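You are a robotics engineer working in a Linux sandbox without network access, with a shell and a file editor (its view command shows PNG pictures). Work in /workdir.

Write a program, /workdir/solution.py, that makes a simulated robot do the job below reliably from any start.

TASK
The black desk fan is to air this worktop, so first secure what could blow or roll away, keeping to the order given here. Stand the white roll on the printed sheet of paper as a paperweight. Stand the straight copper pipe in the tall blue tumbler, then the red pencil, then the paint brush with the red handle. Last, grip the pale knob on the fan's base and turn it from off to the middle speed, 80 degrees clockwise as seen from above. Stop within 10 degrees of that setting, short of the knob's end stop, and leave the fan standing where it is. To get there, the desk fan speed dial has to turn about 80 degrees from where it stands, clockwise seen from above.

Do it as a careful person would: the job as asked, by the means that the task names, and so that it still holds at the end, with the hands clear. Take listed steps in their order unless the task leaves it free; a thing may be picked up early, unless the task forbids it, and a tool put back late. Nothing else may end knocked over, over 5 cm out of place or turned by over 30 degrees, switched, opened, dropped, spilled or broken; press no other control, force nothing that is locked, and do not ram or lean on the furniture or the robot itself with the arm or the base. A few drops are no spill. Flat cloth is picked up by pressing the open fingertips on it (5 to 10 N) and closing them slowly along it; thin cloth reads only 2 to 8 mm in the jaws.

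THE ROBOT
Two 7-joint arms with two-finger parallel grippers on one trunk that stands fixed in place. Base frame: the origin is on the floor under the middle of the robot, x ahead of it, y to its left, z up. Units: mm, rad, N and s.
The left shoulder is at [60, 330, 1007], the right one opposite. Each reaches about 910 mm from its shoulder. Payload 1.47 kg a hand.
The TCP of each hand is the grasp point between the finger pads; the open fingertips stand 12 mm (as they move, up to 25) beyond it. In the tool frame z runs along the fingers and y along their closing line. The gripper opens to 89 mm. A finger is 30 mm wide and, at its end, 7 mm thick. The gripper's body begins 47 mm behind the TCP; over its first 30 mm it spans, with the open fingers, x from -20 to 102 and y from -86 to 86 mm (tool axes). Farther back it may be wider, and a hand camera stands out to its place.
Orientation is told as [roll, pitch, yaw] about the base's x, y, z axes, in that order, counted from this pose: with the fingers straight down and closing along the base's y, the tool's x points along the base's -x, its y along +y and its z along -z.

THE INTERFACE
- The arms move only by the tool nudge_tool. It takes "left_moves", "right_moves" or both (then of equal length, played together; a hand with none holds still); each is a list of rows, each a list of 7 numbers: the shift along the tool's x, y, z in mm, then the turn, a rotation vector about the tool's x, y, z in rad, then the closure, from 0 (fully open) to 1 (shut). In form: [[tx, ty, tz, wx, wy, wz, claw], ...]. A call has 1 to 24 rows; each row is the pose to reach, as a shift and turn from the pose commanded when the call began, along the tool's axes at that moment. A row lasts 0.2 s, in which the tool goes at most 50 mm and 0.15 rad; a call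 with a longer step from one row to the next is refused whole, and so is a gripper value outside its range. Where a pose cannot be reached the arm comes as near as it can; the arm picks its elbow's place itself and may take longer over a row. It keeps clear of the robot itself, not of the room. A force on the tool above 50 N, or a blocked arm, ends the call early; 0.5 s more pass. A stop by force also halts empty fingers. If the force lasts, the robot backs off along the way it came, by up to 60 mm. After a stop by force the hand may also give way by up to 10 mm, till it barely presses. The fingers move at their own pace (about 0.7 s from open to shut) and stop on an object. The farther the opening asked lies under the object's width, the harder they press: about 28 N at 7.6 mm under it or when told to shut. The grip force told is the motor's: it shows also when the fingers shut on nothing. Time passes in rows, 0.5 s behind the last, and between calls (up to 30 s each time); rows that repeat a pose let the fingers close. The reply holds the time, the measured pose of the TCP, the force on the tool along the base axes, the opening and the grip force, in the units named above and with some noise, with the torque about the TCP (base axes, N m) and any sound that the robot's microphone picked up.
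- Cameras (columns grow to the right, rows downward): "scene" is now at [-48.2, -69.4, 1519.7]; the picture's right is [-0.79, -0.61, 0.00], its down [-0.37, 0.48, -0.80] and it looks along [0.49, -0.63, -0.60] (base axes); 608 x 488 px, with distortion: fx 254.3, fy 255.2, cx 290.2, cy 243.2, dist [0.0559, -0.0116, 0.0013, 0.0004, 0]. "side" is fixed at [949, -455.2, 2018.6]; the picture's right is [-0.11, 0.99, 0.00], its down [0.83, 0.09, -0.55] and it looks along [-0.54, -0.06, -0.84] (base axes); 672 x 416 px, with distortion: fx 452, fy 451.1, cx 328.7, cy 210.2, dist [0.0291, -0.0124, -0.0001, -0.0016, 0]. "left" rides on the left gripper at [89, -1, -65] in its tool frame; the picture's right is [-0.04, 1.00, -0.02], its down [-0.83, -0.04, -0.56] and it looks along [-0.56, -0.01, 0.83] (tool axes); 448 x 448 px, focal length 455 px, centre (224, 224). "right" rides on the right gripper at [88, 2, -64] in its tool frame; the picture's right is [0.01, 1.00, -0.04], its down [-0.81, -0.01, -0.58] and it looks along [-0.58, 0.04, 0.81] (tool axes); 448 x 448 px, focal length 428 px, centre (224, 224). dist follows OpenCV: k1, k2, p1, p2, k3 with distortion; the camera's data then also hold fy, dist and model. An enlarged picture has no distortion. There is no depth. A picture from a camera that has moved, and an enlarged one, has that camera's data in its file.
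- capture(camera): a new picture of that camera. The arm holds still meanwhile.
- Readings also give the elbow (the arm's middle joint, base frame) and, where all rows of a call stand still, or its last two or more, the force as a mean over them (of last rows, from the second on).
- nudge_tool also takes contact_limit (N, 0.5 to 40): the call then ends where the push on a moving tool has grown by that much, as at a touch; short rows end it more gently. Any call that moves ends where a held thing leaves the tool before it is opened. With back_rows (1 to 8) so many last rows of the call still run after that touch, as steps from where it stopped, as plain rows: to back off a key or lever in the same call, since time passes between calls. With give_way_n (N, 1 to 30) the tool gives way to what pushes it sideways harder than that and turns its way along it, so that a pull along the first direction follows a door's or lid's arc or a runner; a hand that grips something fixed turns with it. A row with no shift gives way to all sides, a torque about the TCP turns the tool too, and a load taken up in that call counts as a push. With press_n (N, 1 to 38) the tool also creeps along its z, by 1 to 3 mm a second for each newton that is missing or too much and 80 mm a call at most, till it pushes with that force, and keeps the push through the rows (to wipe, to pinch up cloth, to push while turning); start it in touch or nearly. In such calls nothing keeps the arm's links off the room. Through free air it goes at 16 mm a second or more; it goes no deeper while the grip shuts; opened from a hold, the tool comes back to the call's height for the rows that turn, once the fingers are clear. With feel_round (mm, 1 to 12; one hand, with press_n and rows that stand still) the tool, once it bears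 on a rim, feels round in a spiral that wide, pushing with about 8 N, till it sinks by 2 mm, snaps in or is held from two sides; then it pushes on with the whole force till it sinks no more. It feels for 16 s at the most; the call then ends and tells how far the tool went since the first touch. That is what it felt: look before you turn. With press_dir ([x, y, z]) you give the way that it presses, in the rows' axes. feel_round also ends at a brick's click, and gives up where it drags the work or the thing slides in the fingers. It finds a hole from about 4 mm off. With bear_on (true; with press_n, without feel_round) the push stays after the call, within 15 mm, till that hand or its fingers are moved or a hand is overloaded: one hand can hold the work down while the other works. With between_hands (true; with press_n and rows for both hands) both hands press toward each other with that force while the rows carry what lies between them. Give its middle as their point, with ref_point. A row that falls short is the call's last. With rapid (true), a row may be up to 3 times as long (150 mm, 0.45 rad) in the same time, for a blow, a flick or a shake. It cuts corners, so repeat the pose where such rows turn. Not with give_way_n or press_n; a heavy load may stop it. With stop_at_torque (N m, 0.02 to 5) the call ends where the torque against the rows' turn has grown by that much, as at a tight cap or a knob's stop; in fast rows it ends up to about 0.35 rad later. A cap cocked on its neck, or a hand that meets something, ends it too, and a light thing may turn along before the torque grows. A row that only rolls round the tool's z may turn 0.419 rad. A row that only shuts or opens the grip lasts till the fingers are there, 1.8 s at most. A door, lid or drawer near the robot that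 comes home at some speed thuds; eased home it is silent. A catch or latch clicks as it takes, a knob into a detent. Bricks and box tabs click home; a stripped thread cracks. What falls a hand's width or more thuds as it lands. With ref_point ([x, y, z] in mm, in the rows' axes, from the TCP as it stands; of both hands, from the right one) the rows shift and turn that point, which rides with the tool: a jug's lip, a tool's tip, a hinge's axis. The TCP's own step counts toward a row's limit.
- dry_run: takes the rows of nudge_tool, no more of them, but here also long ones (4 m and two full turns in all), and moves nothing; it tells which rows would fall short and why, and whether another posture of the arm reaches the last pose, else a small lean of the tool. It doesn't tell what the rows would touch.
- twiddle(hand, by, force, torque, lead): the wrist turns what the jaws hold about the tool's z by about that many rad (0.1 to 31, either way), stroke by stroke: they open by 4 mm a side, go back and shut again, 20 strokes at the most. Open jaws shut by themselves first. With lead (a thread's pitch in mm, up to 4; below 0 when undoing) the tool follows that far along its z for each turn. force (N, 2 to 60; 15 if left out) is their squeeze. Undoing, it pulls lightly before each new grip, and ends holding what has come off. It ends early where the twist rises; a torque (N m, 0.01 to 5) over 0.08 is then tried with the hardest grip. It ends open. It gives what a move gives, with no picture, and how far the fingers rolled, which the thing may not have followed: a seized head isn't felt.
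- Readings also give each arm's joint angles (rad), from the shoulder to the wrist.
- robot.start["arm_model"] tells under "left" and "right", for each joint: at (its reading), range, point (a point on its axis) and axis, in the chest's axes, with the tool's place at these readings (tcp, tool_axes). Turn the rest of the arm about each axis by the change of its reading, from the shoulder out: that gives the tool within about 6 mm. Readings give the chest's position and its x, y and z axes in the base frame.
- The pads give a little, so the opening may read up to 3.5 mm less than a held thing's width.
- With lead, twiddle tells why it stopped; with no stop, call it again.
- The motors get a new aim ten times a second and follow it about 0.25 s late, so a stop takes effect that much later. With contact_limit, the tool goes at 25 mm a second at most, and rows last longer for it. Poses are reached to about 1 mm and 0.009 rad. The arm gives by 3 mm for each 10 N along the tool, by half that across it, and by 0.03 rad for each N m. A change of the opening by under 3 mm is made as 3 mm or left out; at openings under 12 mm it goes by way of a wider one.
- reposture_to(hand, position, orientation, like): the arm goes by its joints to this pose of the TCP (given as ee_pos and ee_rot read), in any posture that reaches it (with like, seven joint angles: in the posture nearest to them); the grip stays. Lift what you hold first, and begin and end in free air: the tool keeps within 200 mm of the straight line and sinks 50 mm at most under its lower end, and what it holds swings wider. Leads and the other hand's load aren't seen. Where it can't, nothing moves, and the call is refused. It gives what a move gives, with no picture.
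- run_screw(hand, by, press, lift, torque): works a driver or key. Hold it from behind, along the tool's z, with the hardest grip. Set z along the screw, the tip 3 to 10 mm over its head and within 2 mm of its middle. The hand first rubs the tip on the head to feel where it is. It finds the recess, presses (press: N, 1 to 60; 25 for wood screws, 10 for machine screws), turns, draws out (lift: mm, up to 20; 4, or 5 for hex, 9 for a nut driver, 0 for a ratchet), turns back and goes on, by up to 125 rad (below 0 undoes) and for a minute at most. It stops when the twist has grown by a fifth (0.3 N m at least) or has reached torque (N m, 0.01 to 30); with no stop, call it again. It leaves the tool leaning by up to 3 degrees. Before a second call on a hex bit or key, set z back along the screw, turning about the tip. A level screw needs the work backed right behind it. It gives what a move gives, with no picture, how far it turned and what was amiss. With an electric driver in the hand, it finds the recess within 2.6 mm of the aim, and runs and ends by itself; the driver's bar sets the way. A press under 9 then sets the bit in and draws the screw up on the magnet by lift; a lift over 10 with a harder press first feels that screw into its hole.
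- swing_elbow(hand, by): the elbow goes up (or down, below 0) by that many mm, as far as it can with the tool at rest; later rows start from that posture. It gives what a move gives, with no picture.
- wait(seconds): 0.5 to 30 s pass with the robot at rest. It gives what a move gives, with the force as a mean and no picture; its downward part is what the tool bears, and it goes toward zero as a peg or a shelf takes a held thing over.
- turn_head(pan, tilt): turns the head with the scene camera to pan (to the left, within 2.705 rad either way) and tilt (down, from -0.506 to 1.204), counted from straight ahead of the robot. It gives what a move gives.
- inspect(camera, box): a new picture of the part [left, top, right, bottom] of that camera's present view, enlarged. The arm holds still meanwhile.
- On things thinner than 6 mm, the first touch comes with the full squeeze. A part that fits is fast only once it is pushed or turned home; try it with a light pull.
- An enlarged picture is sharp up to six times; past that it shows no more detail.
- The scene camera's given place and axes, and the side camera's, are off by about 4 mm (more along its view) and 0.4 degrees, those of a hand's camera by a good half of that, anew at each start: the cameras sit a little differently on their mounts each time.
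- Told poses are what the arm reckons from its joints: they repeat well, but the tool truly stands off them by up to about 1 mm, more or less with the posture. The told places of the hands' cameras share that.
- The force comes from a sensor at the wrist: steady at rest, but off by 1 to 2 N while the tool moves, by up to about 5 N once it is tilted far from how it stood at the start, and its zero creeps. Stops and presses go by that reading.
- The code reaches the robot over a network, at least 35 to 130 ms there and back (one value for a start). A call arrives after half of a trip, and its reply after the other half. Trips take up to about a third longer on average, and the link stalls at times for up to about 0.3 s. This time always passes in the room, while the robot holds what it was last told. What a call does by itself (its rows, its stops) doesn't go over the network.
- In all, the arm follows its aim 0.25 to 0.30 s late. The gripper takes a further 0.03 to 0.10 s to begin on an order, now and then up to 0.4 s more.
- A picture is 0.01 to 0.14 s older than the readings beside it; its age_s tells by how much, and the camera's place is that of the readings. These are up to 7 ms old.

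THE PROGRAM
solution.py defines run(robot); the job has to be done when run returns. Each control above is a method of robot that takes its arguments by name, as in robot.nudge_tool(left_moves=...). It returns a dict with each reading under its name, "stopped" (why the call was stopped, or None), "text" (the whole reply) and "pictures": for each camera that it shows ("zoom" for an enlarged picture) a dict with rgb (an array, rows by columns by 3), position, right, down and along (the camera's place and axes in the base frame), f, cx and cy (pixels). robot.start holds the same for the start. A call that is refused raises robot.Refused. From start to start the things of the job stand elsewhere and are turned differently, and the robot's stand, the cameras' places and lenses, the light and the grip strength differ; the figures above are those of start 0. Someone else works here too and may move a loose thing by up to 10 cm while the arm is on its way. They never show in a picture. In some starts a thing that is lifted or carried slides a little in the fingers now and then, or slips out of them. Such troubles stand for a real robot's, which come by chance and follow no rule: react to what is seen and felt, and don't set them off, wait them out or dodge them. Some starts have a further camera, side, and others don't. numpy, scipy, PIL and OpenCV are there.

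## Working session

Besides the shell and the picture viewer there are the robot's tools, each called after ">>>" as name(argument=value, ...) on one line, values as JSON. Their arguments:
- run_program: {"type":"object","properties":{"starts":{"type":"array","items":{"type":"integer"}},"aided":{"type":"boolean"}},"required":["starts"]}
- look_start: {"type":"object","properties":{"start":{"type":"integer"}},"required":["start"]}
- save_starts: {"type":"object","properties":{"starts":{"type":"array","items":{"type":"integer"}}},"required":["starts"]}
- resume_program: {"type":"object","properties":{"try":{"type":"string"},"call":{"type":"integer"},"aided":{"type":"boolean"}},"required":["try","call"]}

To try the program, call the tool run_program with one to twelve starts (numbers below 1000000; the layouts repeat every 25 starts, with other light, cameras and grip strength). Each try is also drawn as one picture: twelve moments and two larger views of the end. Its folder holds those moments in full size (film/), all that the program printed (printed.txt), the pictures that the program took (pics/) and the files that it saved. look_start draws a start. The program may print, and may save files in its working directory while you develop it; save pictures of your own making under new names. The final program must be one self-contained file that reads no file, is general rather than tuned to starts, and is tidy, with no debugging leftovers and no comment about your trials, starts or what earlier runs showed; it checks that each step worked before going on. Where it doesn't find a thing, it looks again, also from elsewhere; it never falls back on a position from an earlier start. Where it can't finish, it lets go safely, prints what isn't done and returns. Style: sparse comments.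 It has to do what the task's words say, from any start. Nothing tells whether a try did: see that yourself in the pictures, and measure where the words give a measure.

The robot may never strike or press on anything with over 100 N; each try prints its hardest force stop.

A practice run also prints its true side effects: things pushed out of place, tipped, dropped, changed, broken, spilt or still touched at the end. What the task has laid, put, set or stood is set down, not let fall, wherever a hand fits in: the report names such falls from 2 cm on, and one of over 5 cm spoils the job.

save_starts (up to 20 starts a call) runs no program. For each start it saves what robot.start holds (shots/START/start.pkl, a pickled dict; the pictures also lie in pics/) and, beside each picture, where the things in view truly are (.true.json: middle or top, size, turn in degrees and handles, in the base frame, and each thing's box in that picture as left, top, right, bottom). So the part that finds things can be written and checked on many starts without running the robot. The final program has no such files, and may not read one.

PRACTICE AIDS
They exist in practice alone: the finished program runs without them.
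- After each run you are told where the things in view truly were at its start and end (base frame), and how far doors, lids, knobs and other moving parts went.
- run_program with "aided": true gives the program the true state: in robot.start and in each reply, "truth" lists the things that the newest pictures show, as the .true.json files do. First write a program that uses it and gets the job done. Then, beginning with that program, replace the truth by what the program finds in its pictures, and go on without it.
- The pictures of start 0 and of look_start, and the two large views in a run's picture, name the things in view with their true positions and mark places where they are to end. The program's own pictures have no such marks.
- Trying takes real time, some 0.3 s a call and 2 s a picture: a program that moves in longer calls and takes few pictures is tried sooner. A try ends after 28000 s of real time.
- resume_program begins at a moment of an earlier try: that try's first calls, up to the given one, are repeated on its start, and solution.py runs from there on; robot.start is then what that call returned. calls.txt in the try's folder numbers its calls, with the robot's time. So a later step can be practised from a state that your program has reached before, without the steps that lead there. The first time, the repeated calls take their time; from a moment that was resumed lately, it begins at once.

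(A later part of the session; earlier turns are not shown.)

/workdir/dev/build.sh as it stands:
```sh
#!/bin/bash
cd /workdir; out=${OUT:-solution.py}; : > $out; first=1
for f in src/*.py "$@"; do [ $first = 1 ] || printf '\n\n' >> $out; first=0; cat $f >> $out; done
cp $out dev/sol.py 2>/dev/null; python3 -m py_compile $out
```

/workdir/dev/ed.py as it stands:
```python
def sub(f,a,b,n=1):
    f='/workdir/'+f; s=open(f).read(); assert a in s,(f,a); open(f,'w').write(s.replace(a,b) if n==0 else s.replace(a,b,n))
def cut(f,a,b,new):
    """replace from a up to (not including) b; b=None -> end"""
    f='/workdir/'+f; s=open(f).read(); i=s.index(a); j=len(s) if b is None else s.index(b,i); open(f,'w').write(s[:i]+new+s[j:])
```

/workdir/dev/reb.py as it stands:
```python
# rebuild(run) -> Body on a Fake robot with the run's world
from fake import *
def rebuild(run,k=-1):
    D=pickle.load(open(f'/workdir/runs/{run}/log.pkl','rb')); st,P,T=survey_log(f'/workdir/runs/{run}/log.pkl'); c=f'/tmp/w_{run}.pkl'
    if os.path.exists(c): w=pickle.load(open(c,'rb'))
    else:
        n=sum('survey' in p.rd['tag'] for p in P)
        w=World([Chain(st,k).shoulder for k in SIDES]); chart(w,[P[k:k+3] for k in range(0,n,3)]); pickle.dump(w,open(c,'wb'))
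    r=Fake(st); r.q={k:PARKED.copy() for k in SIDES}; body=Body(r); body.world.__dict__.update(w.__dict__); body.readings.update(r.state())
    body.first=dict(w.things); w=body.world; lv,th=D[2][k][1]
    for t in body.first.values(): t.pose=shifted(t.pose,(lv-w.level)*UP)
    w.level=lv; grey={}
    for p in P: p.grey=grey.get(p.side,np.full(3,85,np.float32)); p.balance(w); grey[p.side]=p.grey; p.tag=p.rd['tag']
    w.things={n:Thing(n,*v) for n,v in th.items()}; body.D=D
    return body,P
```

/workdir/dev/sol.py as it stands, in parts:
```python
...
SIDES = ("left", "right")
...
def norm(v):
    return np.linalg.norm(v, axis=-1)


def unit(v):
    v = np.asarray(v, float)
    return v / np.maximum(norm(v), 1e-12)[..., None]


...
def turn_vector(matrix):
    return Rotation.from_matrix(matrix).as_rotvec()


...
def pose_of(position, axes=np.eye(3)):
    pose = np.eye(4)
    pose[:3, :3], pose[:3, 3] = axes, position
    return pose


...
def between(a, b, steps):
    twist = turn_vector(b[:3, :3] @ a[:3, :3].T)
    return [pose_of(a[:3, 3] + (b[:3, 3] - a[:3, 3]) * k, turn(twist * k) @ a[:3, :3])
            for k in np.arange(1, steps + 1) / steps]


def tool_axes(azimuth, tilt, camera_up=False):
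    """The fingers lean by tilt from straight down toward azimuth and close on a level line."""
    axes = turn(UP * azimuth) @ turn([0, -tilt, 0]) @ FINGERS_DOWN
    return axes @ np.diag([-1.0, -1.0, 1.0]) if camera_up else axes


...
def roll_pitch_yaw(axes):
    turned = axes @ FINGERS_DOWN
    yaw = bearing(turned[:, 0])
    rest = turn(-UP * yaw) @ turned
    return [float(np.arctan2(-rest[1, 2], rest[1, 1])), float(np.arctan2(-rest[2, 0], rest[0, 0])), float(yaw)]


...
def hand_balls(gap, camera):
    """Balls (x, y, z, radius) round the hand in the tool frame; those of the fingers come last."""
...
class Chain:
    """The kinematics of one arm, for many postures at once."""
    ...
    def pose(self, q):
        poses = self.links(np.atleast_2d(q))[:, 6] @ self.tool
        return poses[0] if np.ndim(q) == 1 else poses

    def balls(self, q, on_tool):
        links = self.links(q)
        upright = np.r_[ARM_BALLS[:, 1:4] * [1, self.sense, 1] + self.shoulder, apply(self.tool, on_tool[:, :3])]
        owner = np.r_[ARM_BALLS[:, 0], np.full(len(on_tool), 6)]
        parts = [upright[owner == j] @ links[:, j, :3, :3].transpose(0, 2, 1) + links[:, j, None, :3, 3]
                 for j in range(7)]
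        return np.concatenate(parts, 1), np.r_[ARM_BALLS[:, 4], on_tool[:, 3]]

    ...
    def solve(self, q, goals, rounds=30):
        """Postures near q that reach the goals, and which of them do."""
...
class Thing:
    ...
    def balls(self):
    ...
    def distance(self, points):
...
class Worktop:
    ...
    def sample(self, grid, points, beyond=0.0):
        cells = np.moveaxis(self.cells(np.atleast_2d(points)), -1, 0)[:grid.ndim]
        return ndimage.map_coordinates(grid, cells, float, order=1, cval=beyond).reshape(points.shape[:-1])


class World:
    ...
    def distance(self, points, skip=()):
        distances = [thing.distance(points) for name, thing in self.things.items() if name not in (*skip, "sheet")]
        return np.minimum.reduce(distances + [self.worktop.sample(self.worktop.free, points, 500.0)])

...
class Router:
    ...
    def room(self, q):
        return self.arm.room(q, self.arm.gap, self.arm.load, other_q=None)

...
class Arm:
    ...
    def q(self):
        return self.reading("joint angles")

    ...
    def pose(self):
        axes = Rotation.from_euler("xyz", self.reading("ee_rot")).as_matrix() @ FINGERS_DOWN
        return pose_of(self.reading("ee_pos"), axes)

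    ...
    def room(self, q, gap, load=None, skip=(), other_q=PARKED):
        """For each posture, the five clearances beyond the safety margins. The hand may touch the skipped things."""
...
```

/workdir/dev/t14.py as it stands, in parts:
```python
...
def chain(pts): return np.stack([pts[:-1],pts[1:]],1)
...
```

```bash
cd /workdir && dev/build.sh dev/x_log.py; cd dev && cat > t33.py <<'E'
from reb import *
import re,glob
np.set_printoptions(precision=2,suppress=True,linewidth=200)
R=[];REF=[]
for f in sorted(glob.glob('../runs/02[0-4]*/log.pkl')):
    D=pickle.load(open(f,'rb'))
    if len(D)<4: continue
    ch={s:Chain(D[0],s) for s in SIDES}; C=D[3]; txt=open(f[:-3]+'txt').read()
    T={int(m[1]):(float(m[2]),m[3],m[4],np.array(m[5].split(),float)) for m in re.finditer(r'^  (\d+) t([\d.]+) \w+ (\w) (\S+) \[([^\]]*)\]',txt,re.M)}
    for p,c in zip(C,C[1:]):
        if c[4] is not None and p[0] in T and p[4] is not None and T[p[0]][1]==T[c[0]][1]:
            s='left' if T[c[0]][1]=='l' else 'right'
            a,b=np.array(p[2][s][0]),np.array(c[2][s][0]); G=ch[s].pose(np.array(c[4])); B=ch[s].pose(b)
            R.append((T[c[0]][0]-T[p[0]][0]-0.85-1.1*np.abs(a-b).max(),norm(T[c[0]][3]-G[:3,3]),norm(turn_vector(G[:3,:3]@B[:3,:3].T))))
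    for m in re.finditer(r'REFUSED[^\n]*\n  (\d+) t[\d.]+ repos (\w)[^\n]*\n  (\d+) t',txt):
        n=int(m[1]); s='left' if m[2]=='l' else 'right'
        prev=[x for x in C[:n-1] if x[2][s][0] is not None][-1]; a=np.array(prev[2][s][0]); REF.append((f[8:20],n,s,a,2*np.array(C[n-1][4])-a,bool(C[n-1][3])))
R=np.array(R); up=R[:,0]>0.4
for nm,m in(('low',~up),('up',up)): print(nm,np.percentile(R[m,1],[10,50,90,99,100]),np.percentile(R[m,2]*1000,[10,50,90,99,100]))
pickle.dump(REF,open('/tmp/ref.pkl','wb'))
def feats(s,a,b):
    P=ch[s].pose(np.linspace(a,b,25)); way=P[:,:3,3]; L=np.array([P[0]]+between(P[0],P[-1],24))
    return f"bulge {norm(way-L[:,:3,3]).max():.0f} sag {way[[0,-1],2].min()-way[:,2].min():.0f} chord {norm(way[0]-way[-1]):.0f} rot {norm(turn_vector(P[0,:3,:3]@P[-1,:3,:3].T)):.2f} rotdev {norm(turn_vector(P[:,:3,:3]@L[:,:3,:3].transpose(0,2,1))).max():.2f}"
print(len(REF))
for r in REF: print(r[0],r[1],r[2][0],int(r[5]),r[3],r[4]-r[3],feats(r[2],r[3],r[4]))
print(feats('left',np.array([-0.9,0.29,-0.46,1.51,1.,1.25,-1.58]),np.array([-0.15,0.56,-0.8,1.77,1.95,-0.42,-1.54])))
E
python3 t33.py
```

```text
low [  0.32   0.67   1.34   3.12 186.89] [  2.04   4.12   6.29   8.22 639.34]
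up [0.38 0.91 1.98 3.15 4.05] [2.01 3.48 5.57 6.91 7.31]
44
020_start311 129 l 1 [-0.25  0.65  0.57  1.23 -0.48  1.13  0.55] [ 0.44 -0.6   0.2   0.17 -0.74  0.44 -1.87] bulge 35 sag 0 chord 449 rot 2.53 rotdev 0.28
020_start312 127 l 1 [-0.77  0.94  0.36  0.98  0.06  0.85  2.39] [ 0.12 -0.47 -0.25  0.46 -0.34 -0.24 -1.75] bulge 8 sag 0 chord 150 rot 2.16 rotdev 0.11
020_start315 128 r 1 [-0.89 -0.03  0.    1.78  1.35  1.67  0.67] [ 0.37 -0.04 -0.47  0.21  0.43  0.17  0.65] bulge 9 sag 0 chord 72 rot 0.90 rotdev 0.04
020_start316 76 l 1 [-1.28 -0.5   0.21  2.44 -1.3  -0.44  1.54] [ 0.02  0.01  0.2  -0.18  0.91  0.65  0.27] bulge 34 sag 0 chord 79 rot 1.10 rotdev 0.08
020_start317 105 l 1 [-1.09 -0.76  1.17  2.38  0.05  0.64  1.01] [-0.16  0.78 -0.37 -1.25  0.5   1.28  0.58] bulge 59 sag 0 chord 289 rot 1.52 rotdev 0.15
020_start319 83 r 1 [ 0.42  0.31 -0.21  1.66 -0.17  0.91 -0.69] [ 0.05  0.55 -0.25 -0.71  0.69  0.18  3.34] bulge 21 sag 0 chord 146 rot 2.62 rotdev 3.08
020_start319 203 r 1 [ 0.32  0.01  0.24  1.86  0.47  0.82 -0.69] [ 0.03 -0.05 -0.07 -0.01  1.79 -0.59  1.56] bulge 63 sag 0 chord 172 rot 3.06 rotdev 3.11
020_start320 101 l 1 [-0.9  -0.5   0.46  2.18 -2.08 -0.6   1.83] [ 0.2   0.25 -0.03 -0.26  0.33  0.41 -0.48] bulge 9 sag 0 chord 168 rot 0.39 rotdev 0.05
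020_start320 148 l 1 [-1.59 -0.45  1.55  1.41 -1.17  1.56  1.7 ] [-0.07 -0.39  0.09 -0.01 -0.01 -0.09 -0.14] bulge 13 sag 0 chord 178 rot 0.48 rotdev 0.01
020_start321 149 l 1 [ 0.13 -0.44 -0.13  1.77 -0.78  1.15 -0.83] [ 0.59 -0.13  0.01  0.27 -0.7  -0.17 -0.92] bulge 22 sag 0 chord 245 rot 1.70 rotdev 0.10
020_start323 77 l 1 [-0.05  0.54  0.53  1.22 -0.26  1.45  0.93] [ 0.28 -0.22  0.03 -0.08 -0.87  0.31 -1.54] bulge 26 sag 0 chord 242 rot 1.85 rotdev 0.20
021_start314 115 r 0 [-1.52 -0.05  0.06  1.35  0.84  1.75 -1.32] [ 0.02  0.8   0.79 -0.62 -0.46 -0.49  0.25] bulge 36 sag 3 chord 260 rot 0.26 rotdev 0.15
021_start319 74 l 1 [ 0.05  0.9   0.37  0.76 -0.49  1.23  0.68] [ 0.13 -0.07 -0.07  0.19 -0.23 -0.04 -1.11] bulge 2 sag 0 chord 46 rot 1.38 rotdev 0.03
021_start319 114 r 1 [ 0.03  0.37  0.49  1.63  2.6  -1.05 -1.9 ] [ 0.28  0.15 -0.4  -0.25 -0.78  0.94  0.77] bulge 51 sag 0 chord 312 rot 0.99 rotdev 0.18
021_start319 117 r 1 [ 0.19  0.52  0.17  1.5   2.05 -0.49 -1.21] [ 0.17  0.17 -0.32 -0.27 -0.87  0.77  0.68] bulge 46 sag 0 chord 193 rot 0.65 rotdev 0.16
021_start322 51 r 1 [-0.83  0.92 -0.09  1.09 -0.25  0.07 -2.37] [-0.04  0.01 -0.07 -0.19  0.58  0.58  1.26] bulge 23 sag 0 chord 73 rot 1.86 rotdev 0.02
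021_start322 53 r 1 [-0.87  0.93 -0.17  0.9   0.34  0.65 -1.11] [-0.05  0.01 -0.07 -0.19  0.57  0.58  1.27] bulge 18 sag 1 chord 108 rot 1.65 rotdev 0.10
021_start322 83 r 1 [-0.48  0.83 -0.64  1.13  0.21  0.82  0.85] [-0.07  0.04 -0.1   0.11 -0.67 -0.37 -2.76] bulge 16 sag 0 chord 149 rot 3.02 rotdev 3.11
022_start305 81 l 1 [-0.98  1.12  1.09  0.9  -0.69  1.06 -2.39] [-0.33  0.04  0.16  0.6   1.07 -0.63  0.76] bulge 36 sag 0 chord 88 rot 1.83 rotdev 0.14
023_start324 156 l 1 [ 0.03  0.56  0.2   1.2  -0.11  1.4  -0.13] [-0.17 -0.88  0.23  0.62  1.32 -0.51  1.55] bulge 44 sag 0 chord 432 rot 2.15 rotdev 0.27
023_start327 111 l 1 [ 0.34  0.56  0.2   1.27 -0.26  1.53  2.55] [-0.05 -0.21 -0.1  -0.18 -0.76  0.59 -3.04] bulge 36 sag 0 chord 390 rot 2.52 rotdev 0.38
023_start327 139 r 1 [ 0.8   0.81  0.01  1.   -0.48  1.05  1.1 ] [ 0.19 -0.2  -0.03 -0.17 -0.22 -0.06 -1.54] bulge 15 sag 0 chord 293 rot 1.67 rotdev 0.11
023_start327 141 r 1 [ 0.99  0.61 -0.02  0.83 -0.7   0.98 -0.43] [ 0.17 -0.15  0.02  0.32 -0.31 -0.1  -1.49] bulge 4 sag 0 chord 122 rot 1.86 rotdev 0.03
023_start327 187 l 1 [ 0.74 -0.23 -0.62  1.8  -0.65  0.83 -1.88] [-0.12 -0.67  0.14  0.63 -1.11 -0.51  0.13] bulge 44 sag 0 chord 152 rot 1.00 rotdev 0.06
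023_start329 141 r 1 [-0.2   0.79  0.27  1.29 -0.44  0.58  0.39] [-0.18 -0.44 -0.13 -0.09 -0.36  0.46 -2.23] bulge 35 sag 0 chord 448 rot 2.19 rotdev 0.25
023_start331 167 r 1 [-0.36 -0.47 -0.17  2.06 -1.49  1.32  1.5 ] [ 0.09 -0.26  0.01  0.36 -0.39  0.08  0.23] bulge 4 sag 0 chord 56 rot 0.35 rotdev 0.02
023_start332 130 l 1 [ 0.01 -0.26  0.13  1.98  1.89 -0.21 -0.69] [-0.31  0.09 -0.24 -0.09 -0.55  1.02  0.55] bulge 38 sag 0 chord 85 rot 0.50 rotdev 0.12
023_start333 103 l 0 [-0.86  0.25 -0.09  1.46  1.13  1.06 -1.44] [ 0.56  0.23  0.16  0.17  0.62 -1.71 -0.  ] bulge 89 sag 0 chord 205 rot 1.07 rotdev 0.17
023_start333 115 l 1 [-0.57  0.28 -0.21  1.95  1.38 -0.56 -1.33] [-0.25 -0.02 -0.15 -0.05 -0.09  0.92 -0.3 ] bulge 18 sag 0 chord 79 rot 0.61 rotdev 0.03
023_start333 161 l 1 [-0.42  0.89 -0.44  0.86  0.52  1.24 -0.73] [-0.17 -0.41  0.12  0.05  0.49 -0.09  1.69] bulge 21 sag 0 chord 336 rot 1.97 rotdev 0.18
023_start334 139 l 1 [-0.93  1.09  0.42  0.69  0.14  1.25 -1.32] [-0.51 -1.82 -0.03  1.73  1.23 -0.41  3.1 ] bulge 126 sag 0 chord 403 rot 2.55 rotdev 3.03
023_start338 67 r 1 [-0.11  0.97 -1.24  1.34 -0.9  -0.08  1.74] [ 0.07 -0.14 -0.23  0.29 -1.16 -0.71  1.01] bulge 45 sag 0 chord 274 rot 0.73 rotdev 0.18
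023_start339 149 l 1 [ 0.53  0.56 -0.21  1.4  -0.07  0.69  0.37] [ 0.11 -0.    0.29 -0.6   0.52 -0.01  2.  ] bulge 45 sag 0 chord 459 rot 2.30 rotdev 0.31
023_start339 158 l 1 [ 0.57  0.53 -0.23  0.63  0.21  1.13  2.9 ] [ 0.06 -0.06 -0.03  0.77 -0.58  0.37 -0.89] bulge 51 sag 0 chord 405 rot 1.59 rotdev 0.14
023_start339 185 l 1 [ 0.6   0.43 -0.35  1.28 -0.15  0.84  0.28] [ 0.24  0.16  0.22 -0.26 -0.46 -0.79 -2.74] bulge 55 sag 0 chord 446 rot 2.95 rotdev 3.11
023_start339 205 l 1 [ 1.13  0.61 -0.75  1.   -1.37 -0.19 -1.38] [-0.03 -0.18 -0.02  0.27  0.65  0.52  0.06] bulge 33 sag 0 chord 253 rot 1.06 rotdev 0.03
024_start400 61 r 1 [-0.59  0.36 -0.2   1.58  0.45  0.95  0.47] [-0.    0.54 -0.28 -0.49 -1.21 -0.21 -2.11] bulge 43 sag 18 chord 291 rot 3.03 rotdev 0.46
024_start401 109 l 1 [ 0.55 -0.84 -0.57  2.45  1.73 -0.73 -2.39] [-0.03  0.23  0.19 -0.04 -0.47  0.44  0.13] bulge 26 sag 0 chord 217 rot 0.73 rotdev 0.05
024_start402 111 l 1 [ 0.17 -0.03 -0.27  2.06  2.33 -0.56 -1.99] [-0.06  0.07 -0.13 -0.22 -0.4   0.66  0.74] bulge 19 sag 0 chord 217 rot 0.78 rotdev 0.09
024_start403 162 l 1 [-0.13  0.74  0.71  1.34 -0.67  1.03  0.72] [ 0.4  -0.27 -0.   -0.22 -0.58  0.65 -1.68] bulge 25 sag 0 chord 292 rot 1.98 rotdev 0.19
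024_start404 134 r 1 [ 0.02  0.77 -0.05  1.3  -0.06  0.56  0.17] [ 0.06 -0.39 -0.13 -0.11 -0.79  0.57 -1.78] bulge 30 sag 0 chord 373 rot 2.19 rotdev 0.24
024_start405 138 l 1 [-0.74  0.66  0.08  1.35  0.35  0.71 -0.81] [-0.1  -0.61  0.07  0.08  0.42  0.4   2.26] bulge 27 sag 0 chord 385 rot 2.30 rotdev 0.17
024_start408 131 l 0 [-0.03 -0.29  0.14  1.74 -0.63  1.15  0.95] [-0.29  0.92  0.08 -1.12  0.61 -0.09 -1.11] bulge 39 sag 0 chord 257 rot 0.70 rotdev 0.10
024_start411 148 l 1 [ 0.43  0.62 -0.46  1.27  0.22  1.06  0.18] [-1.09 -1.23  1.19  0.66  1.3   0.05  1.71] bulge 112 sag 0 chord 495 rot 2.27 rotdev 0.43
bulge 100 sag 0 chord 115 rot 1.43 rotdev 0.15
```

```bash
cd /workdir/dev && cat > x_one.py <<E
LIKES=$(cat /tmp/likes.txt)
def run(robot):
    ch=Chain(robot.start,'left'); S=dict(robot.start); out=[]
    def go(q,tag=''):
        T=ch.pose(q); a=np.array(S['left_joint angles']); t=S['t']
        try: r=robot.reposture_to(hand='left',position=T[:3,3].tolist(),orientation=roll_pitch_yaw(T[:3,:3]),like=q.tolist())
        except robot.Refused as e: out.append(tag+' REF '+str(e)[-40:]); return
        S.update(r); b=np.array(S['left_joint angles'])
        extra=[l for l in r['text'].split('\n') if not l.startswith(('t:','left_','right_','chest','head'))]
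        out.append(f"{tag} ex {S['t']-t-0.85-1.1*np.abs(a-b).max():.1f} dev {np.abs(b-q).max():.2f} err {norm(S['left_ee_pos']-T[:3,3]):.1f} {extra or ''}")
    a,b=np.array(S['left_joint angles']),np.array(LIKES[0])
    go(a+[0,-0.3,0,0,0,0,0]); go(a+[0,-0.6,0,0,0,0,0]); d=np.array([-1.0,0,0,0,0,0,0]); go(a+d+[0,-0.6,0,0,0,0,0]); go(a+d)
    for k in range(6): go(b+d,'ab'); go(a+d,'ba')
    for k in range(6): go(a+d+[0,0,0,0,0,0,0.3],'roll+'); go(a+d,'roll-')
    print('\n'.join(out))
E
cd .. && dev/build.sh dev/x_one.py
```

```text
(no output)
```

>>> resume_program(try="024_start408", call=107)

```text
start 408: the program ran to its end; ended at 253 s after 28 calls; force stops 0; side effects: none; picture: runs/027_start408/film.png
truly, at the start (base frame, mm): masking film roll middle [768.0, 848.0, 944.0], turned -151.0 degrees; delivery note middle [778.0, 519.0, 897.0], its own corners [[697.0, 619.0, 897.0], [657.0, 476.0, 897.0], [859.0, 419.0, 897.0], [899.0, 561.0, 897.0]], 100% lying open; copper pipe offcut middle [674.0, 634.0, 904.0], turned 11.0 degrees; tall tumbler middle [540.0, 832.0, 987.0], turned -95.0 degrees; carpenters pencil middle [477.0, 877.0, 900.0], turned 87.0 degrees; paint brush middle [740.0, 739.0, 905.0], turned -176.0 degrees; desk fan speed dial middle [539.0, 193.0, 944.0], turned to 0.0 degrees (shut 0.0, open 120.0); desk fan vanes middle [565.0, 204.0, 1162.0], turned to 0.0 degrees (shut 0.0, open 180.0); desk fan middle [604.0, 220.0, 1096.0], turned -68.0 degrees
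truly, at the end (base frame, mm): masking film roll middle [778.0, 519.0, 944.0], turned 119.0 degrees; delivery note middle [779.0, 519.0, 897.0], its own corners [[698.0, 619.0, 897.0], [657.0, 477.0, 897.0], [859.0, 418.0, 897.0], [900.0, 561.0, 897.0]], 100% lying open; copper pipe offcut middle [540.0, 823.0, 960.0], turned 74.0 degrees; tall tumbler middle [540.0, 832.0, 987.0], turned -95.0 degrees; carpenters pencil middle [477.0, 877.0, 900.0], turned 87.0 degrees; paint brush middle [740.0, 739.0, 905.0], turned -176.0 degrees; desk fan speed dial middle [539.0, 193.0, 944.0], turned to 0.0 degrees (shut 0.0, open 120.0)
truly, parts that move: desk fan speed dial turns from 0 (shut) to 120 (open) degrees: 0 at the start, 0 to 0 on the way, 0 at the end; desk fan vanes turns from 0 (shut) to 180 (open) degrees: 0 at the start, 0 to 0 on the way, 0 at the end
 ex 0.7 dev 0.01 err 1.0 
 ex -0.1 dev 0.02 err 0.4 
 ex 0.1 dev 0.06 err 0.9 
 ex 0.8 dev 0.02 err 1.2 
ab ex 0.8 dev 0.08 err 0.6 
ba ex 0.2 dev 0.03 err 0.2 
ab ex 0.0 dev 0.05 err 0.7 
ba ex -0.1 dev 0.05 err 0.5 
ab ex 0.2 dev 0.06 err 0.3 
ba ex 0.4 dev 0.03 err 0.8 
ab ex 0.1 dev 0.06 err 0.3 
ba ex 0.3 dev 0.03 err 0.5 
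ab ex -0.0 dev 0.04 err 1.3 
ba ex -0.0 dev 0.05 err 0.4 
ab ex -0.1 dev 0.06 err 0.7 
ba ex 0.2 dev 0.03 err 0.6 
roll+ ex -0.1 dev 0.05 err 0.8 
roll- ex 0.0 dev 0.04 err 0.4 
roll+ ex -0.1 dev 0.06 err 0.6 
roll- ex 0.0 dev 0.04 err 0.3 
roll+ ex -0.1 dev 0.06 err 0.5 
roll- ex -0.1 dev 0.04 err 0.5 
roll+ ex 0.0 dev 0.07 err 0.8 
roll- ex -0.1 dev 0.05 err 0.5 
roll+ ex -0.1 dev 0.07 err 0.9 
roll- ex -0.1 dev 0.05 err 0.3 
roll+ ex 0.0 dev 0.08 err 0.7 
roll- ex -0.1 dev 0.06 err 0.7
```

```bash
cd /workdir/dev && cat > t34.py <<'E'
from reb import *
np.set_printoptions(precision=2,suppress=True,linewidth=200)
body,P=rebuild('024_start408',0); w=body.world; C=body.D[3]; arm=body.arms[0]
a,b=np.array(C[106][2]['left'][0]),np.array(C[107][2]['left'][0]); d=b-a
def show(nm,q):
    cen,r=arm.chain.balls(q,hand_balls(26,arm.camera)); dd=w.things['tumbler'].distance(cen)-r; k=dd.min(1).argmin()
    first=np.argmax(dd.min(1)<0); j=dd[first].argmin()
    way=arm.chain.pose(q)[:,:3,3]
    print(nm,'min',dd.min().round(),'first',first,j,cen[first,j].round(),'vel',unit(cen[first+1,j]-cen[first,j]),'clutter',(w.worktop.sample(w.worktop.free,cen,500.)-r).min().round(),'off line',norm(way[:,None]-np.linspace(way[0],way[-1],30)).min(1).max().round(),'lowest',way[:,2].min().round())
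t=np.linspace(0,1,100)[:,None]
show('sync',a+d*t)
show('async',a+np.sign(d)*np.minimum(np.abs(d),t*np.abs(d).max()))
for j in range(7):
  for lag in(0.2,0.4,-0.2,-0.4):
    T=np.linspace(min(0,lag),1+max(0,lag),100)[:,None]; L=np.zeros(7); L[j]=lag
    show(f'lag q{j+1} {lag}',a+d*np.clip(T-L,0,1))
E
python3 t34.py | awk '$0 ~ /sync/ || $5+0<20'
cat > x_one.py <<E
LIKES=$(cat /tmp/likes.txt)
def run(robot):
    ch=Chain(robot.start,'left'); S=dict(robot.start); out=[]
    def go(q,tag=''):
        T=ch.pose(q); a=np.array(S['left_joint angles']); t=S['t']
        try: r=robot.reposture_to(hand='left',position=T[:3,3].tolist(),orientation=roll_pitch_yaw(T[:3,:3]),like=q.tolist())
        except robot.Refused as e: out.append(tag+' REF '+str(e)[-40:]); return
        S.update(r); b=np.array(S['left_joint angles'])
        out.append(f"{tag} ex {S['t']-t-0.85-1.1*np.abs(a-b).max():.1f} dev {np.abs(b-q).max():.2f} err {norm(S['left_ee_pos']-T[:3,3]):.1f}")
    a,b=np.array(S['left_joint angles']),np.array(LIKES[0])
    go(a+[0,0,0,0,0,0,0.1]); go(a); go(b,'ab'); robot.wait(seconds=1)
    print('\n'.join(out))
E
cd .. && dev/build.sh dev/x_one.py
```

```text
sync min 75.0 first 0 55 [ 406.  859. 1114.] vel [ 0.68  0.72 -0.1 ] clutter 41.0 off line 98.0 lowest 1025.0
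async min -14.0 first 40 47 [515. 863. 960.] vel [ 0.84 -0.5   0.21] clutter 11.0 off line 209.0 lowest 901.0
lag q1 -0.2 min -14.0 first 39 49 [ 529.  859. 1079.] vel [ 0.49  0.79 -0.36] clutter -9.0 off line 145.0 lowest 1025.0
lag q1 -0.4 min -19.0 first 62 52 [ 580.  828. 1079.] vel [-0.42  0.38 -0.82] clutter 7.0 off line 232.0 lowest 1025.0
lag q3 0.4 min -9.0 first 32 39 [ 498.  833. 1088.] vel [ 0.3   0.38 -0.87] clutter -9.0 off line 142.0 lowest 985.0
lag q6 0.2 min 10.0 first 0 55 [ 406.  859. 1114.] vel [ 0.89 -0.37 -0.26] clutter -0.0 off line 128.0 lowest 998.0
lag q6 0.4 min -14.0 first 21 54 [ 507.  843. 1080.] vel [ 0.83 -0.48 -0.28] clutter -1.0 off line 180.0 lowest 983.0
```

>>> resume_program(try="024_start408", call=107)

```text
start 408: the program ran to its end; ended at 204 s after 4 calls; force stops 0; side effects: none; picture: runs/028_start408/film.png
truly, at the start (base frame, mm): masking film roll middle [768.0, 848.0, 944.0], turned -151.0 degrees; delivery note middle [778.0, 519.0, 897.0], its own corners [[697.0, 619.0, 897.0], [657.0, 476.0, 897.0], [859.0, 419.0, 897.0], [899.0, 561.0, 897.0]], 100% lying open; copper pipe offcut middle [674.0, 634.0, 904.0], turned 11.0 degrees; tall tumbler middle [540.0, 832.0, 987.0], turned -95.0 degrees; carpenters pencil middle [477.0, 877.0, 900.0], turned 87.0 degrees; paint brush middle [740.0, 739.0, 905.0], turned -176.0 degrees; desk fan speed dial middle [539.0, 193.0, 944.0], turned to 0.0 degrees (shut 0.0, open 120.0); desk fan vanes middle [565.0, 204.0, 1162.0], turned to 0.0 degrees (shut 0.0, open 180.0); desk fan middle [604.0, 220.0, 1096.0], turned -68.0 degrees
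truly, at the end (base frame, mm): masking film roll middle [778.0, 519.0, 944.0], turned 119.0 degrees; delivery note middle [779.0, 519.0, 897.0], its own corners [[698.0, 619.0, 897.0], [657.0, 477.0, 897.0], [859.0, 418.0, 897.0], [900.0, 561.0, 897.0]], 100% lying open; copper pipe offcut middle [540.0, 823.0, 960.0], turned 74.0 degrees; tall tumbler middle [540.0, 832.0, 987.0], turned -95.0 degrees; carpenters pencil middle [477.0, 877.0, 900.0], turned 87.0 degrees; paint brush middle [740.0, 739.0, 905.0], turned -176.0 degrees; desk fan speed dial middle [539.0, 193.0, 944.0], turned to 0.0 degrees (shut 0.0, open 120.0); drink shaker middle [566.0, 984.0, 979.0], turned 138.0 degrees; drink shaker lid middle [566.0, 984.0, 1093.0], turned 138.0 degrees
truly, parts that move: desk fan speed dial turns from 0 (shut) to 120 (open) degrees: 0 at the start, 0 to 0 on the way, 0 at the end; desk fan vanes turns from 0 (shut) to 180 (open) degrees: 0 at the start, 0 to 0 on the way, 0 at the end
 ex -0.1 dev 0.01 err 0.9
 ex -0.1 dev 0.01 err 0.4
ab ex 0.7 dev 0.02 err 0.3
```

```bash
cd /workdir/dev && cat > x_one.py <<E
def run(robot):
    ch=Chain(robot.start,'left'); S=dict(robot.start); out=[]
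    def go(q,tag=''):
        T=ch.pose(q); a=np.array(S['left_joint angles']); t=S['t']
        try: r=robot.reposture_to(hand='left',position=T[:3,3].tolist(),orientation=roll_pitch_yaw(T[:3,:3]),like=q.tolist())
        except robot.Refused as e: out.append(tag+' REF '+str(e)[-90:]); return
        S.update(r); b=np.array(S['left_joint angles'])
        out.append(f"{tag} ex {S['t']-t-0.85-1.1*np.abs(a-b).max():.1f} dev {np.abs(b-q).max():.2f} err {norm(S['left_ee_pos']-T[:3,3]):.1f} {r['stopped'] or ''}")
    def to(p,tag=''):
        q,ok=ch.solve([S['left_joint angles']],pose_of(p,tool_axes(0.8,0.0)),60); assert ok[0]; go(q[0],str(p))
    to([440,700,1150]); to([440,700,1030]); to([540,800,1030]); robot.wait(seconds=1)
    print('\n'.join(out))
E
cd .. && dev/build.sh dev/x_one.py
```

```text
(no output)
```

>>> resume_program(try="024_start408", call=107)

```text
start 408: the program crashed; ended at 197 s after 0 calls; force stops 0; side effects: none; picture: runs/029_start408/film.png
truly, at the start (base frame, mm): masking film roll middle [768.0, 848.0, 944.0], turned -151.0 degrees; delivery note middle [778.0, 519.0, 897.0], its own corners [[697.0, 619.0, 897.0], [657.0, 476.0, 897.0], [859.0, 419.0, 897.0], [899.0, 561.0, 897.0]], 100% lying open; copper pipe offcut middle [674.0, 634.0, 904.0], turned 11.0 degrees; tall tumbler middle [540.0, 832.0, 987.0], turned -95.0 degrees; carpenters pencil middle [477.0, 877.0, 900.0], turned 87.0 degrees; paint brush middle [740.0, 739.0, 905.0], turned -176.0 degrees; desk fan speed dial middle [539.0, 193.0, 944.0], turned to 0.0 degrees (shut 0.0, open 120.0); desk fan vanes middle [565.0, 204.0, 1162.0], turned to 0.0 degrees (shut 0.0, open 180.0); desk fan middle [604.0, 220.0, 1096.0], turned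 -68.0 degrees
truly, at the end (base frame, mm): masking film roll middle [778.0, 519.0, 944.0], turned 119.0 degrees; delivery note middle [779.0, 519.0, 897.0], its own corners [[698.0, 619.0, 897.0], [657.0, 477.0, 897.0], [859.0, 418.0, 897.0], [900.0, 561.0, 897.0]], 100% lying open; copper pipe offcut middle [540.0, 823.0, 960.0], turned 74.0 degrees; tall tumbler middle [540.0, 832.0, 987.0], turned -95.0 degrees; carpenters pencil middle [477.0, 877.0, 900.0], turned 87.0 degrees; paint brush middle [740.0, 739.0, 905.0], turned -176.0 degrees; desk fan speed dial middle [539.0, 193.0, 944.0], turned to 0.0 degrees (shut 0.0, open 120.0); drink shaker lid middle [566.0, 984.0, 1093.0], turned 138.0 degrees; drink shaker middle [566.0, 984.0, 979.0], turned 138.0 degrees
truly, parts that move: desk fan speed dial turns from 0 (shut) to 120 (open) degrees: 0 at the start, 0 to 0 on the way, 0 at the end; desk fan vanes turns from 0 (shut) to 180 (open) degrees: 0 at the start, 0 to 0 on the way, 0 at the end
Traceback (most recent call last):
  File "solution.py", line 1771, in run
    to([440,700,1150]); to([440,700,1030]); to([540,800,1030]); robot.wait(seconds=1)
    ~~^^^^^^^^^^^^^^^^
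  File "solution.py", line 1770, in to
    q,ok=ch.solve([S['left_joint angles']],pose_of(p,tool_axes(0.8,0.0)),60); assert ok[0]; go(q[0],str(p))
                                                                                     ~~^^^
AssertionError
```

```bash
cd /workdir/dev && python3 - <<'E'
from ed import sub
sub('dev/x_one.py',"tool_axes(0.8,0.0)","tool_axes(S['left_ee_rot'][2],0.0)")
from reb import *
body,P=rebuild('024_start408',0); w=body.world; C=body.D[3]; arm=body.arms[0]; ch=arm.chain
q=np.array([C[106][2]['left'][0]]); yaw=roll_pitch_yaw(ch.pose(q[0])[:3,:3])[2]
for p in ([440,700,1150],[440,700,1030],[540,800,1030]):
    q,ok=ch.solve(q,pose_of(p,tool_axes(yaw,0.0)),60); print(ok,q.round(2),arm.room(q,26).round())
E
cd .. && dev/build.sh dev/x_one.py
```

```text
[ True] [[-0.47  0.27 -0.4   1.19  0.1   1.7  -0.81]] [[210. 116. 230. 131. 204.]]
[ True] [[-0.41  0.19 -0.4   1.64  0.08  1.32 -0.8 ]] [[147.  73. 110. 147. 201.]]
[False] [[-0.77  1.02 -0.04  0.31  0.04  1.82 -0.75]] [[100.  -8. 108. 124. 228.]]
```

>>> resume_program(try="024_start408", call=107)

```text
start 408: the program crashed; ended at 201 s after 2 calls; force stops 0; side effects: none; picture: runs/030_start408/film.png
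truly, at the start (base frame, mm): masking film roll middle [768.0, 848.0, 944.0], turned -151.0 degrees; delivery note middle [778.0, 519.0, 897.0], its own corners [[697.0, 619.0, 897.0], [657.0, 476.0, 897.0], [859.0, 419.0, 897.0], [899.0, 561.0, 897.0]], 100% lying open; copper pipe offcut middle [674.0, 634.0, 904.0], turned 11.0 degrees; tall tumbler middle [540.0, 832.0, 987.0], turned -95.0 degrees; carpenters pencil middle [477.0, 877.0, 900.0], turned 87.0 degrees; paint brush middle [740.0, 739.0, 905.0], turned -176.0 degrees; desk fan speed dial middle [539.0, 193.0, 944.0], turned to 0.0 degrees (shut 0.0, open 120.0); desk fan vanes middle [565.0, 204.0, 1162.0], turned to 0.0 degrees (shut 0.0, open 180.0); desk fan middle [604.0, 220.0, 1096.0], turned -68.0 degrees
truly, at the end (base frame, mm): masking film roll middle [778.0, 519.0, 944.0], turned 119.0 degrees; delivery note middle [779.0, 519.0, 897.0], its own corners [[698.0, 619.0, 897.0], [657.0, 477.0, 897.0], [859.0, 418.0, 897.0], [900.0, 561.0, 897.0]], 100% lying open; copper pipe offcut middle [540.0, 823.0, 960.0], turned 74.0 degrees; tall tumbler middle [540.0, 832.0, 987.0], turned -95.0 degrees; carpenters pencil middle [477.0, 877.0, 900.0], turned 87.0 degrees; paint brush middle [740.0, 739.0, 905.0], turned -176.0 degrees; desk fan speed dial middle [539.0, 193.0, 944.0], turned to 0.0 degrees (shut 0.0, open 120.0); drink shaker middle [566.0, 984.0, 979.0], turned 138.0 degrees; drink shaker lid middle [566.0, 984.0, 1093.0], turned 138.0 degrees
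truly, parts that move: desk fan speed dial turns from 0 (shut) to 120 (open) degrees: 0 at the start, 0 to 0 on the way, 0 at the end; desk fan vanes turns from 0 (shut) to 180 (open) degrees: 0 at the start, 0 to 0 on the way, 0 at the end
Traceback (most recent call last):
  File "solution.py", line 1771, in run
    to([440,700,1150]); to([440,700,1030]); to([540,800,1030]); robot.wait(seconds=1)
                                            ~~^^^^^^^^^^^^^^^^
  File "solution.py", line 1770, in to
    q,ok=ch.solve([S['left_joint angles']],pose_of(p,tool_axes(S['left_ee_rot'][2],0.0)),60); assert ok[0]; go(q[0],str(p))
                                                                                                     ~~^^^
AssertionError
```

```bash
cd /workdir/dev && python3 - <<'E'
from ed import sub
from reb import *
body,P=rebuild('024_start408',0); w=body.world; C=body.D[3]; arm=body.arms[0]; ch=arm.chain
q=np.array([C[106][2]['left'][0]]); yaw=roll_pitch_yaw(ch.pose(q[0])[:3,:3])[2]
for p in ([440,700,1150],[440,700,1000],[520,785,980]):
    q,ok=ch.solve(q,pose_of(p,tool_axes(yaw,0.0)),60); print(ok,q.round(2),arm.room(q,26).round()); assert ok[0]
sub('dev/x_one.py',"to([440,700,1030]); to([540,800,1030])","to([440,700,1000]); to([520,785,980])")
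E
cd .. && dev/build.sh dev/x_one.py
```

```text
[ True] [[-0.47  0.27 -0.4   1.19  0.1   1.7  -0.81]] [[210. 116. 230. 131. 204.]]
[ True] [[-0.41  0.2  -0.4   1.72  0.08  1.24 -0.8 ]] [[125.  72.  80. 150. 201.]]
[ True] [[-0.54  0.69 -0.4   1.08  0.26  1.42 -0.87]] [[ 53. -32.  60. 144. 210.]]
```

>>> resume_program(try="024_start408", call=107)

```text
start 408: the program ran to its end; ended at 204 s after 4 calls; force stops 0; side effects: blue tumbler is still touched; picture: runs/031_start408/film.png
truly, at the start (base frame, mm): masking film roll middle [768.0, 848.0, 944.0], turned -151.0 degrees; delivery note middle [778.0, 519.0, 897.0], its own corners [[697.0, 619.0, 897.0], [657.0, 476.0, 897.0], [859.0, 419.0, 897.0], [899.0, 561.0, 897.0]], 100% lying open; copper pipe offcut middle [674.0, 634.0, 904.0], turned 11.0 degrees; tall tumbler middle [540.0, 832.0, 987.0], turned -95.0 degrees; carpenters pencil middle [477.0, 877.0, 900.0], turned 87.0 degrees; paint brush middle [740.0, 739.0, 905.0], turned -176.0 degrees; desk fan speed dial middle [539.0, 193.0, 944.0], turned to 0.0 degrees (shut 0.0, open 120.0); desk fan vanes middle [565.0, 204.0, 1162.0], turned to 0.0 degrees (shut 0.0, open 180.0); desk fan middle [604.0, 220.0, 1096.0], turned -68.0 degrees
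truly, at the end (base frame, mm): masking film roll middle [778.0, 519.0, 944.0], turned 119.0 degrees; delivery note middle [779.0, 519.0, 897.0], its own corners [[698.0, 619.0, 897.0], [657.0, 477.0, 897.0], [859.0, 418.0, 897.0], [900.0, 561.0, 897.0]], 100% lying open; copper pipe offcut middle [569.0, 864.0, 960.0], turned -129.0 degrees; tall tumbler middle [557.0, 852.0, 992.0], turned -94.0 degrees; carpenters pencil middle [477.0, 877.0, 900.0], turned 87.0 degrees; paint brush middle [740.0, 739.0, 905.0], turned -176.0 degrees; desk fan speed dial middle [539.0, 193.0, 944.0], turned to 0.0 degrees (shut 0.0, open 120.0); drink shaker middle [566.0, 984.0, 979.0], turned 138.0 degrees; drink shaker lid middle [566.0, 984.0, 1093.0], turned 138.0 degrees
truly, parts that move: desk fan speed dial turns from 0 (shut) to 120 (open) degrees: 0 at the start, 0 to 0 on the way, 0 at the end; desk fan vanes turns from 0 (shut) to 180 (open) degrees: 0 at the start, 0 to 0 on the way, 0 at the end
[440, 700, 1150] ex -0.0 dev 0.02 err 0.5 
[440, 700, 1000] ex -0.0 dev 0.02 err 0.1 
[520, 785, 980] ex -0.1 dev 0.04 err 0.7
```

```bash
cd /workdir/dev && python3 - <<'E'
from ed import sub
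from reb import *
body,P=rebuild('024_start408',0); w=body.world; C=body.D[3]; arm=body.arms[0]; ch=arm.chain
q=np.array([C[106][2]['left'][0]]); yaw=roll_pitch_yaw(ch.pose(q[0])[:3,:3])[2]
for p in ([390,900,1020],[630,680,1020]):
    q0=q; q,ok=ch.solve(q,pose_of(p,tool_axes(yaw,0.0)),60); print(ok,q.round(2),arm.room(q,26).round(),arm.room(np.linspace(q0[0],q[0],30),26).min(0).round()); assert ok[0]
sub('dev/x_one.py',"to([440,700,1150]); to([440,700,1000]); to([520,785,980])","to([390,900,1020]); to([630,680,1020])")
E
cd .. && dev/build.sh dev/x_one.py
```

```text
[ True] [[-0.84  0.82 -0.5   0.76  0.36  1.63 -1.15]] [[105.  10. 100. 127. 233.]] [105.  10. 100. 127. 233.]
[ True] [[-0.42  0.93 -0.44  0.53  0.35  1.72 -0.62]] [[137.  75. 100. 130. 202.]] [ 72. -18. 100. 127. 202.]
```

>>> resume_program(try="024_start408", call=107)

```text
start 408: the program ran to its end; ended at 202 s after 3 calls; force stops 0; side effects: blue tumbler tipped; blue tumbler was pushed out of place; picture: runs/032_start408/film.png
truly, at the start (base frame, mm): masking film roll middle [768.0, 848.0, 944.0], turned -151.0 degrees; delivery note middle [778.0, 519.0, 897.0], its own corners [[697.0, 619.0, 897.0], [657.0, 476.0, 897.0], [859.0, 419.0, 897.0], [899.0, 561.0, 897.0]], 100% lying open; copper pipe offcut middle [674.0, 634.0, 904.0], turned 11.0 degrees; tall tumbler middle [540.0, 832.0, 987.0], turned -95.0 degrees; carpenters pencil middle [477.0, 877.0, 900.0], turned 87.0 degrees; paint brush middle [740.0, 739.0, 905.0], turned -176.0 degrees; desk fan speed dial middle [539.0, 193.0, 944.0], turned to 0.0 degrees (shut 0.0, open 120.0); desk fan vanes middle [565.0, 204.0, 1162.0], turned to 0.0 degrees (shut 0.0, open 180.0); desk fan middle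 [604.0, 220.0, 1096.0], turned -68.0 degrees
truly, at the end (base frame, mm): masking film roll middle [778.0, 519.0, 944.0], turned 119.0 degrees; delivery note middle [779.0, 519.0, 897.0], its own corners [[698.0, 619.0, 897.0], [657.0, 477.0, 897.0], [859.0, 418.0, 897.0], [900.0, 561.0, 897.0]], 100% lying open; copper pipe offcut middle [710.0, 894.0, 907.0], turned 176.0 degrees; tall tumbler middle [705.0, 891.0, 933.0], turned 86.0 degrees; carpenters pencil middle [477.0, 877.0, 900.0], turned 87.0 degrees; paint brush middle [763.0, 668.0, 905.0], turned -117.0 degrees; desk fan speed dial middle [539.0, 193.0, 944.0], turned to 0.0 degrees (shut 0.0, open 120.0); drink shaker middle [566.0, 984.0, 979.0], turned 138.0 degrees; drink shaker lid middle [566.0, 984.0, 1093.0], turned 138.0 degrees; grey cable offcut middle [987.0, 624.0, 899.0]; thin flex offcut middle [994.0, 719.0, 900.0]; copper elbow middle [983.0, 794.0, 905.0], turned -97.0 degrees; loose door hinge middle [936.0, 455.0, 905.0], turned 114.0 degrees; loose door hinge middle [1043.0, 573.0, 905.0], turned -96.0 degrees
truly, parts that move: desk fan speed dial turns from 0 (shut) to 120 (open) degrees: 0 at the start, 0 to 0 on the way, 0 at the end; desk fan vanes turns from 0 (shut) to 180 (open) degrees: 0 at the start, 0 to 0 on the way, 0 at the end
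[390, 900, 1020] ex -0.1 dev 0.06 err 0.8 
[630, 680, 1020] ex -0.1 dev 0.05 err 1.9
```

```bash
cd /workdir && dev/build.sh dev/x_log.py; cd dev && cat > t35.py <<'E'
from reb import *
import re,glob
np.set_printoptions(precision=2,suppress=True,linewidth=200)
for f in sorted(glob.glob('../runs/0[12]*/log.pkl')):
    if not os.path.exists(f[:-3]+'txt'): continue
    txt=open(f[:-3]+'txt').read()
    ms=list(re.finditer(r'^  (\d+) t[\d.]+ repos (\w).*STOP',txt,re.M))
    if not ms: continue
    D=pickle.load(open(f,'rb'))
    if len(D)<4: continue
    C=D[3]
    for m in ms:
        n=int(m[1]); s='left' if m[2]=='l' else 'right'
        if len(C[n-1])<5: continue
        a=np.array([x for x in C[:n-1] if x[2][s][0] is not None][-1][2][s][0]); b=np.array(C[n-1][2][s][0]); g=np.array(C[n-1][4])
        print(f[8:20],n,'delta',g-a,'done',b-a,'share',(b-a)/(g-a))
E
python3 t35.py; grep -n "  10[0-6] t\|REFUSED" ../runs/023_start333/log.txt | cut -c1-160
```

```text
020_start320 129 delta [ 0.07 -0.09 -0.08 -0.12  0.33  0.13 -0.87] done [0. 0. 0. 0. 0. 0. 0.] share [ 0.03 -0.   -0.   -0.    0.    0.   -0.  ]
020_start321 131 delta [ 0.49 -0.41  0.18 -0.06 -0.91 -0.53 -1.83] done [ 0.13  0.3   0.11 -0.61 -0.27  0.5  -0.63] share [ 0.28 -0.74  0.58  9.82  0.29 -0.95  0.34]
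022_start316 90 delta [-0.18 -0.02 -0.11 -0.27  0.97 -0.05  0.33] done [-0.17 -0.01 -0.12 -0.27  0.96 -0.05  0.34] share [0.94 0.85 1.1  1.01 1.   0.93 1.  ]
024_start401 63 delta [-0.08 -0.1   0.33  0.04  0.3  -0.04 -0.47] done [-0.    0.    0.   -0.    0.    0.   -0.01] share [ 0.05 -0.02  0.01 -0.08  0.01 -0.1   0.01]
024_start401 162 delta [ 0.75 -0.55 -0.17 -0.01 -0.8   0.   -2.  ] done [ 0.38  0.21 -0.08 -0.74 -0.26  0.79 -1.21] share [  0.51  -0.38   0.46  80.25   0.33 284.07   0.6 ]
024_start410 70 delta [-0.3  -0.03  0.64  0.27  0.41 -0.24 -1.44] done [-0.26 -0.05  0.57  0.27  0.45 -0.24 -1.47] share [0.85 1.63 0.9  1.   1.11 1.   1.02]
130:  101 t182.7 nudge l take>grasp>jaws [ 377.8  877.5 1124.7] F [ 0.  -0.3 -0.1] M [0.02, -0.03, 0.07] g 27.6  
131:  102 t184.3 repos l take>grasp>swing [ 571.6  759.  1203.1] F [ 0.2 -0.4  0. ] M [0.02, 0.01, 0.08] g 27.6  
132:   REFUSED take>grasp>swing reposture_to was refused: it found no way there; nothing moved
133:  103 t186.1 repos l take>grasp>swing>swing [ 664.8  766.  1137.4] F [-0.3 -0.2 -0.1] M [0.0, -0.02, 0.07] g 27.6  
134:  104 t187.9 repos l take>grasp>swing>swing [ 615.2  683.2 1018.4] F [-0.5 -0.5 -0.2] M [0.05, -0.05, 0.01] g 27.6  
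135:  105 t189.8 repos l take>grasp>swing [472.2 741.2 999.8] F [-0.5  0.1  0.2] M [-0.02, -0.04, -0.06] g 27.6  
148:   REFUSED take>set_down>swing reposture_to was refused: it found no way there; nothing moved
149:   REFUSED take>set_down>swing>swing reposture_to was refused: it found no way there; nothing moved
213:   REFUSED insert>swing reposture_to was refused: it found no way there; nothing moved
```

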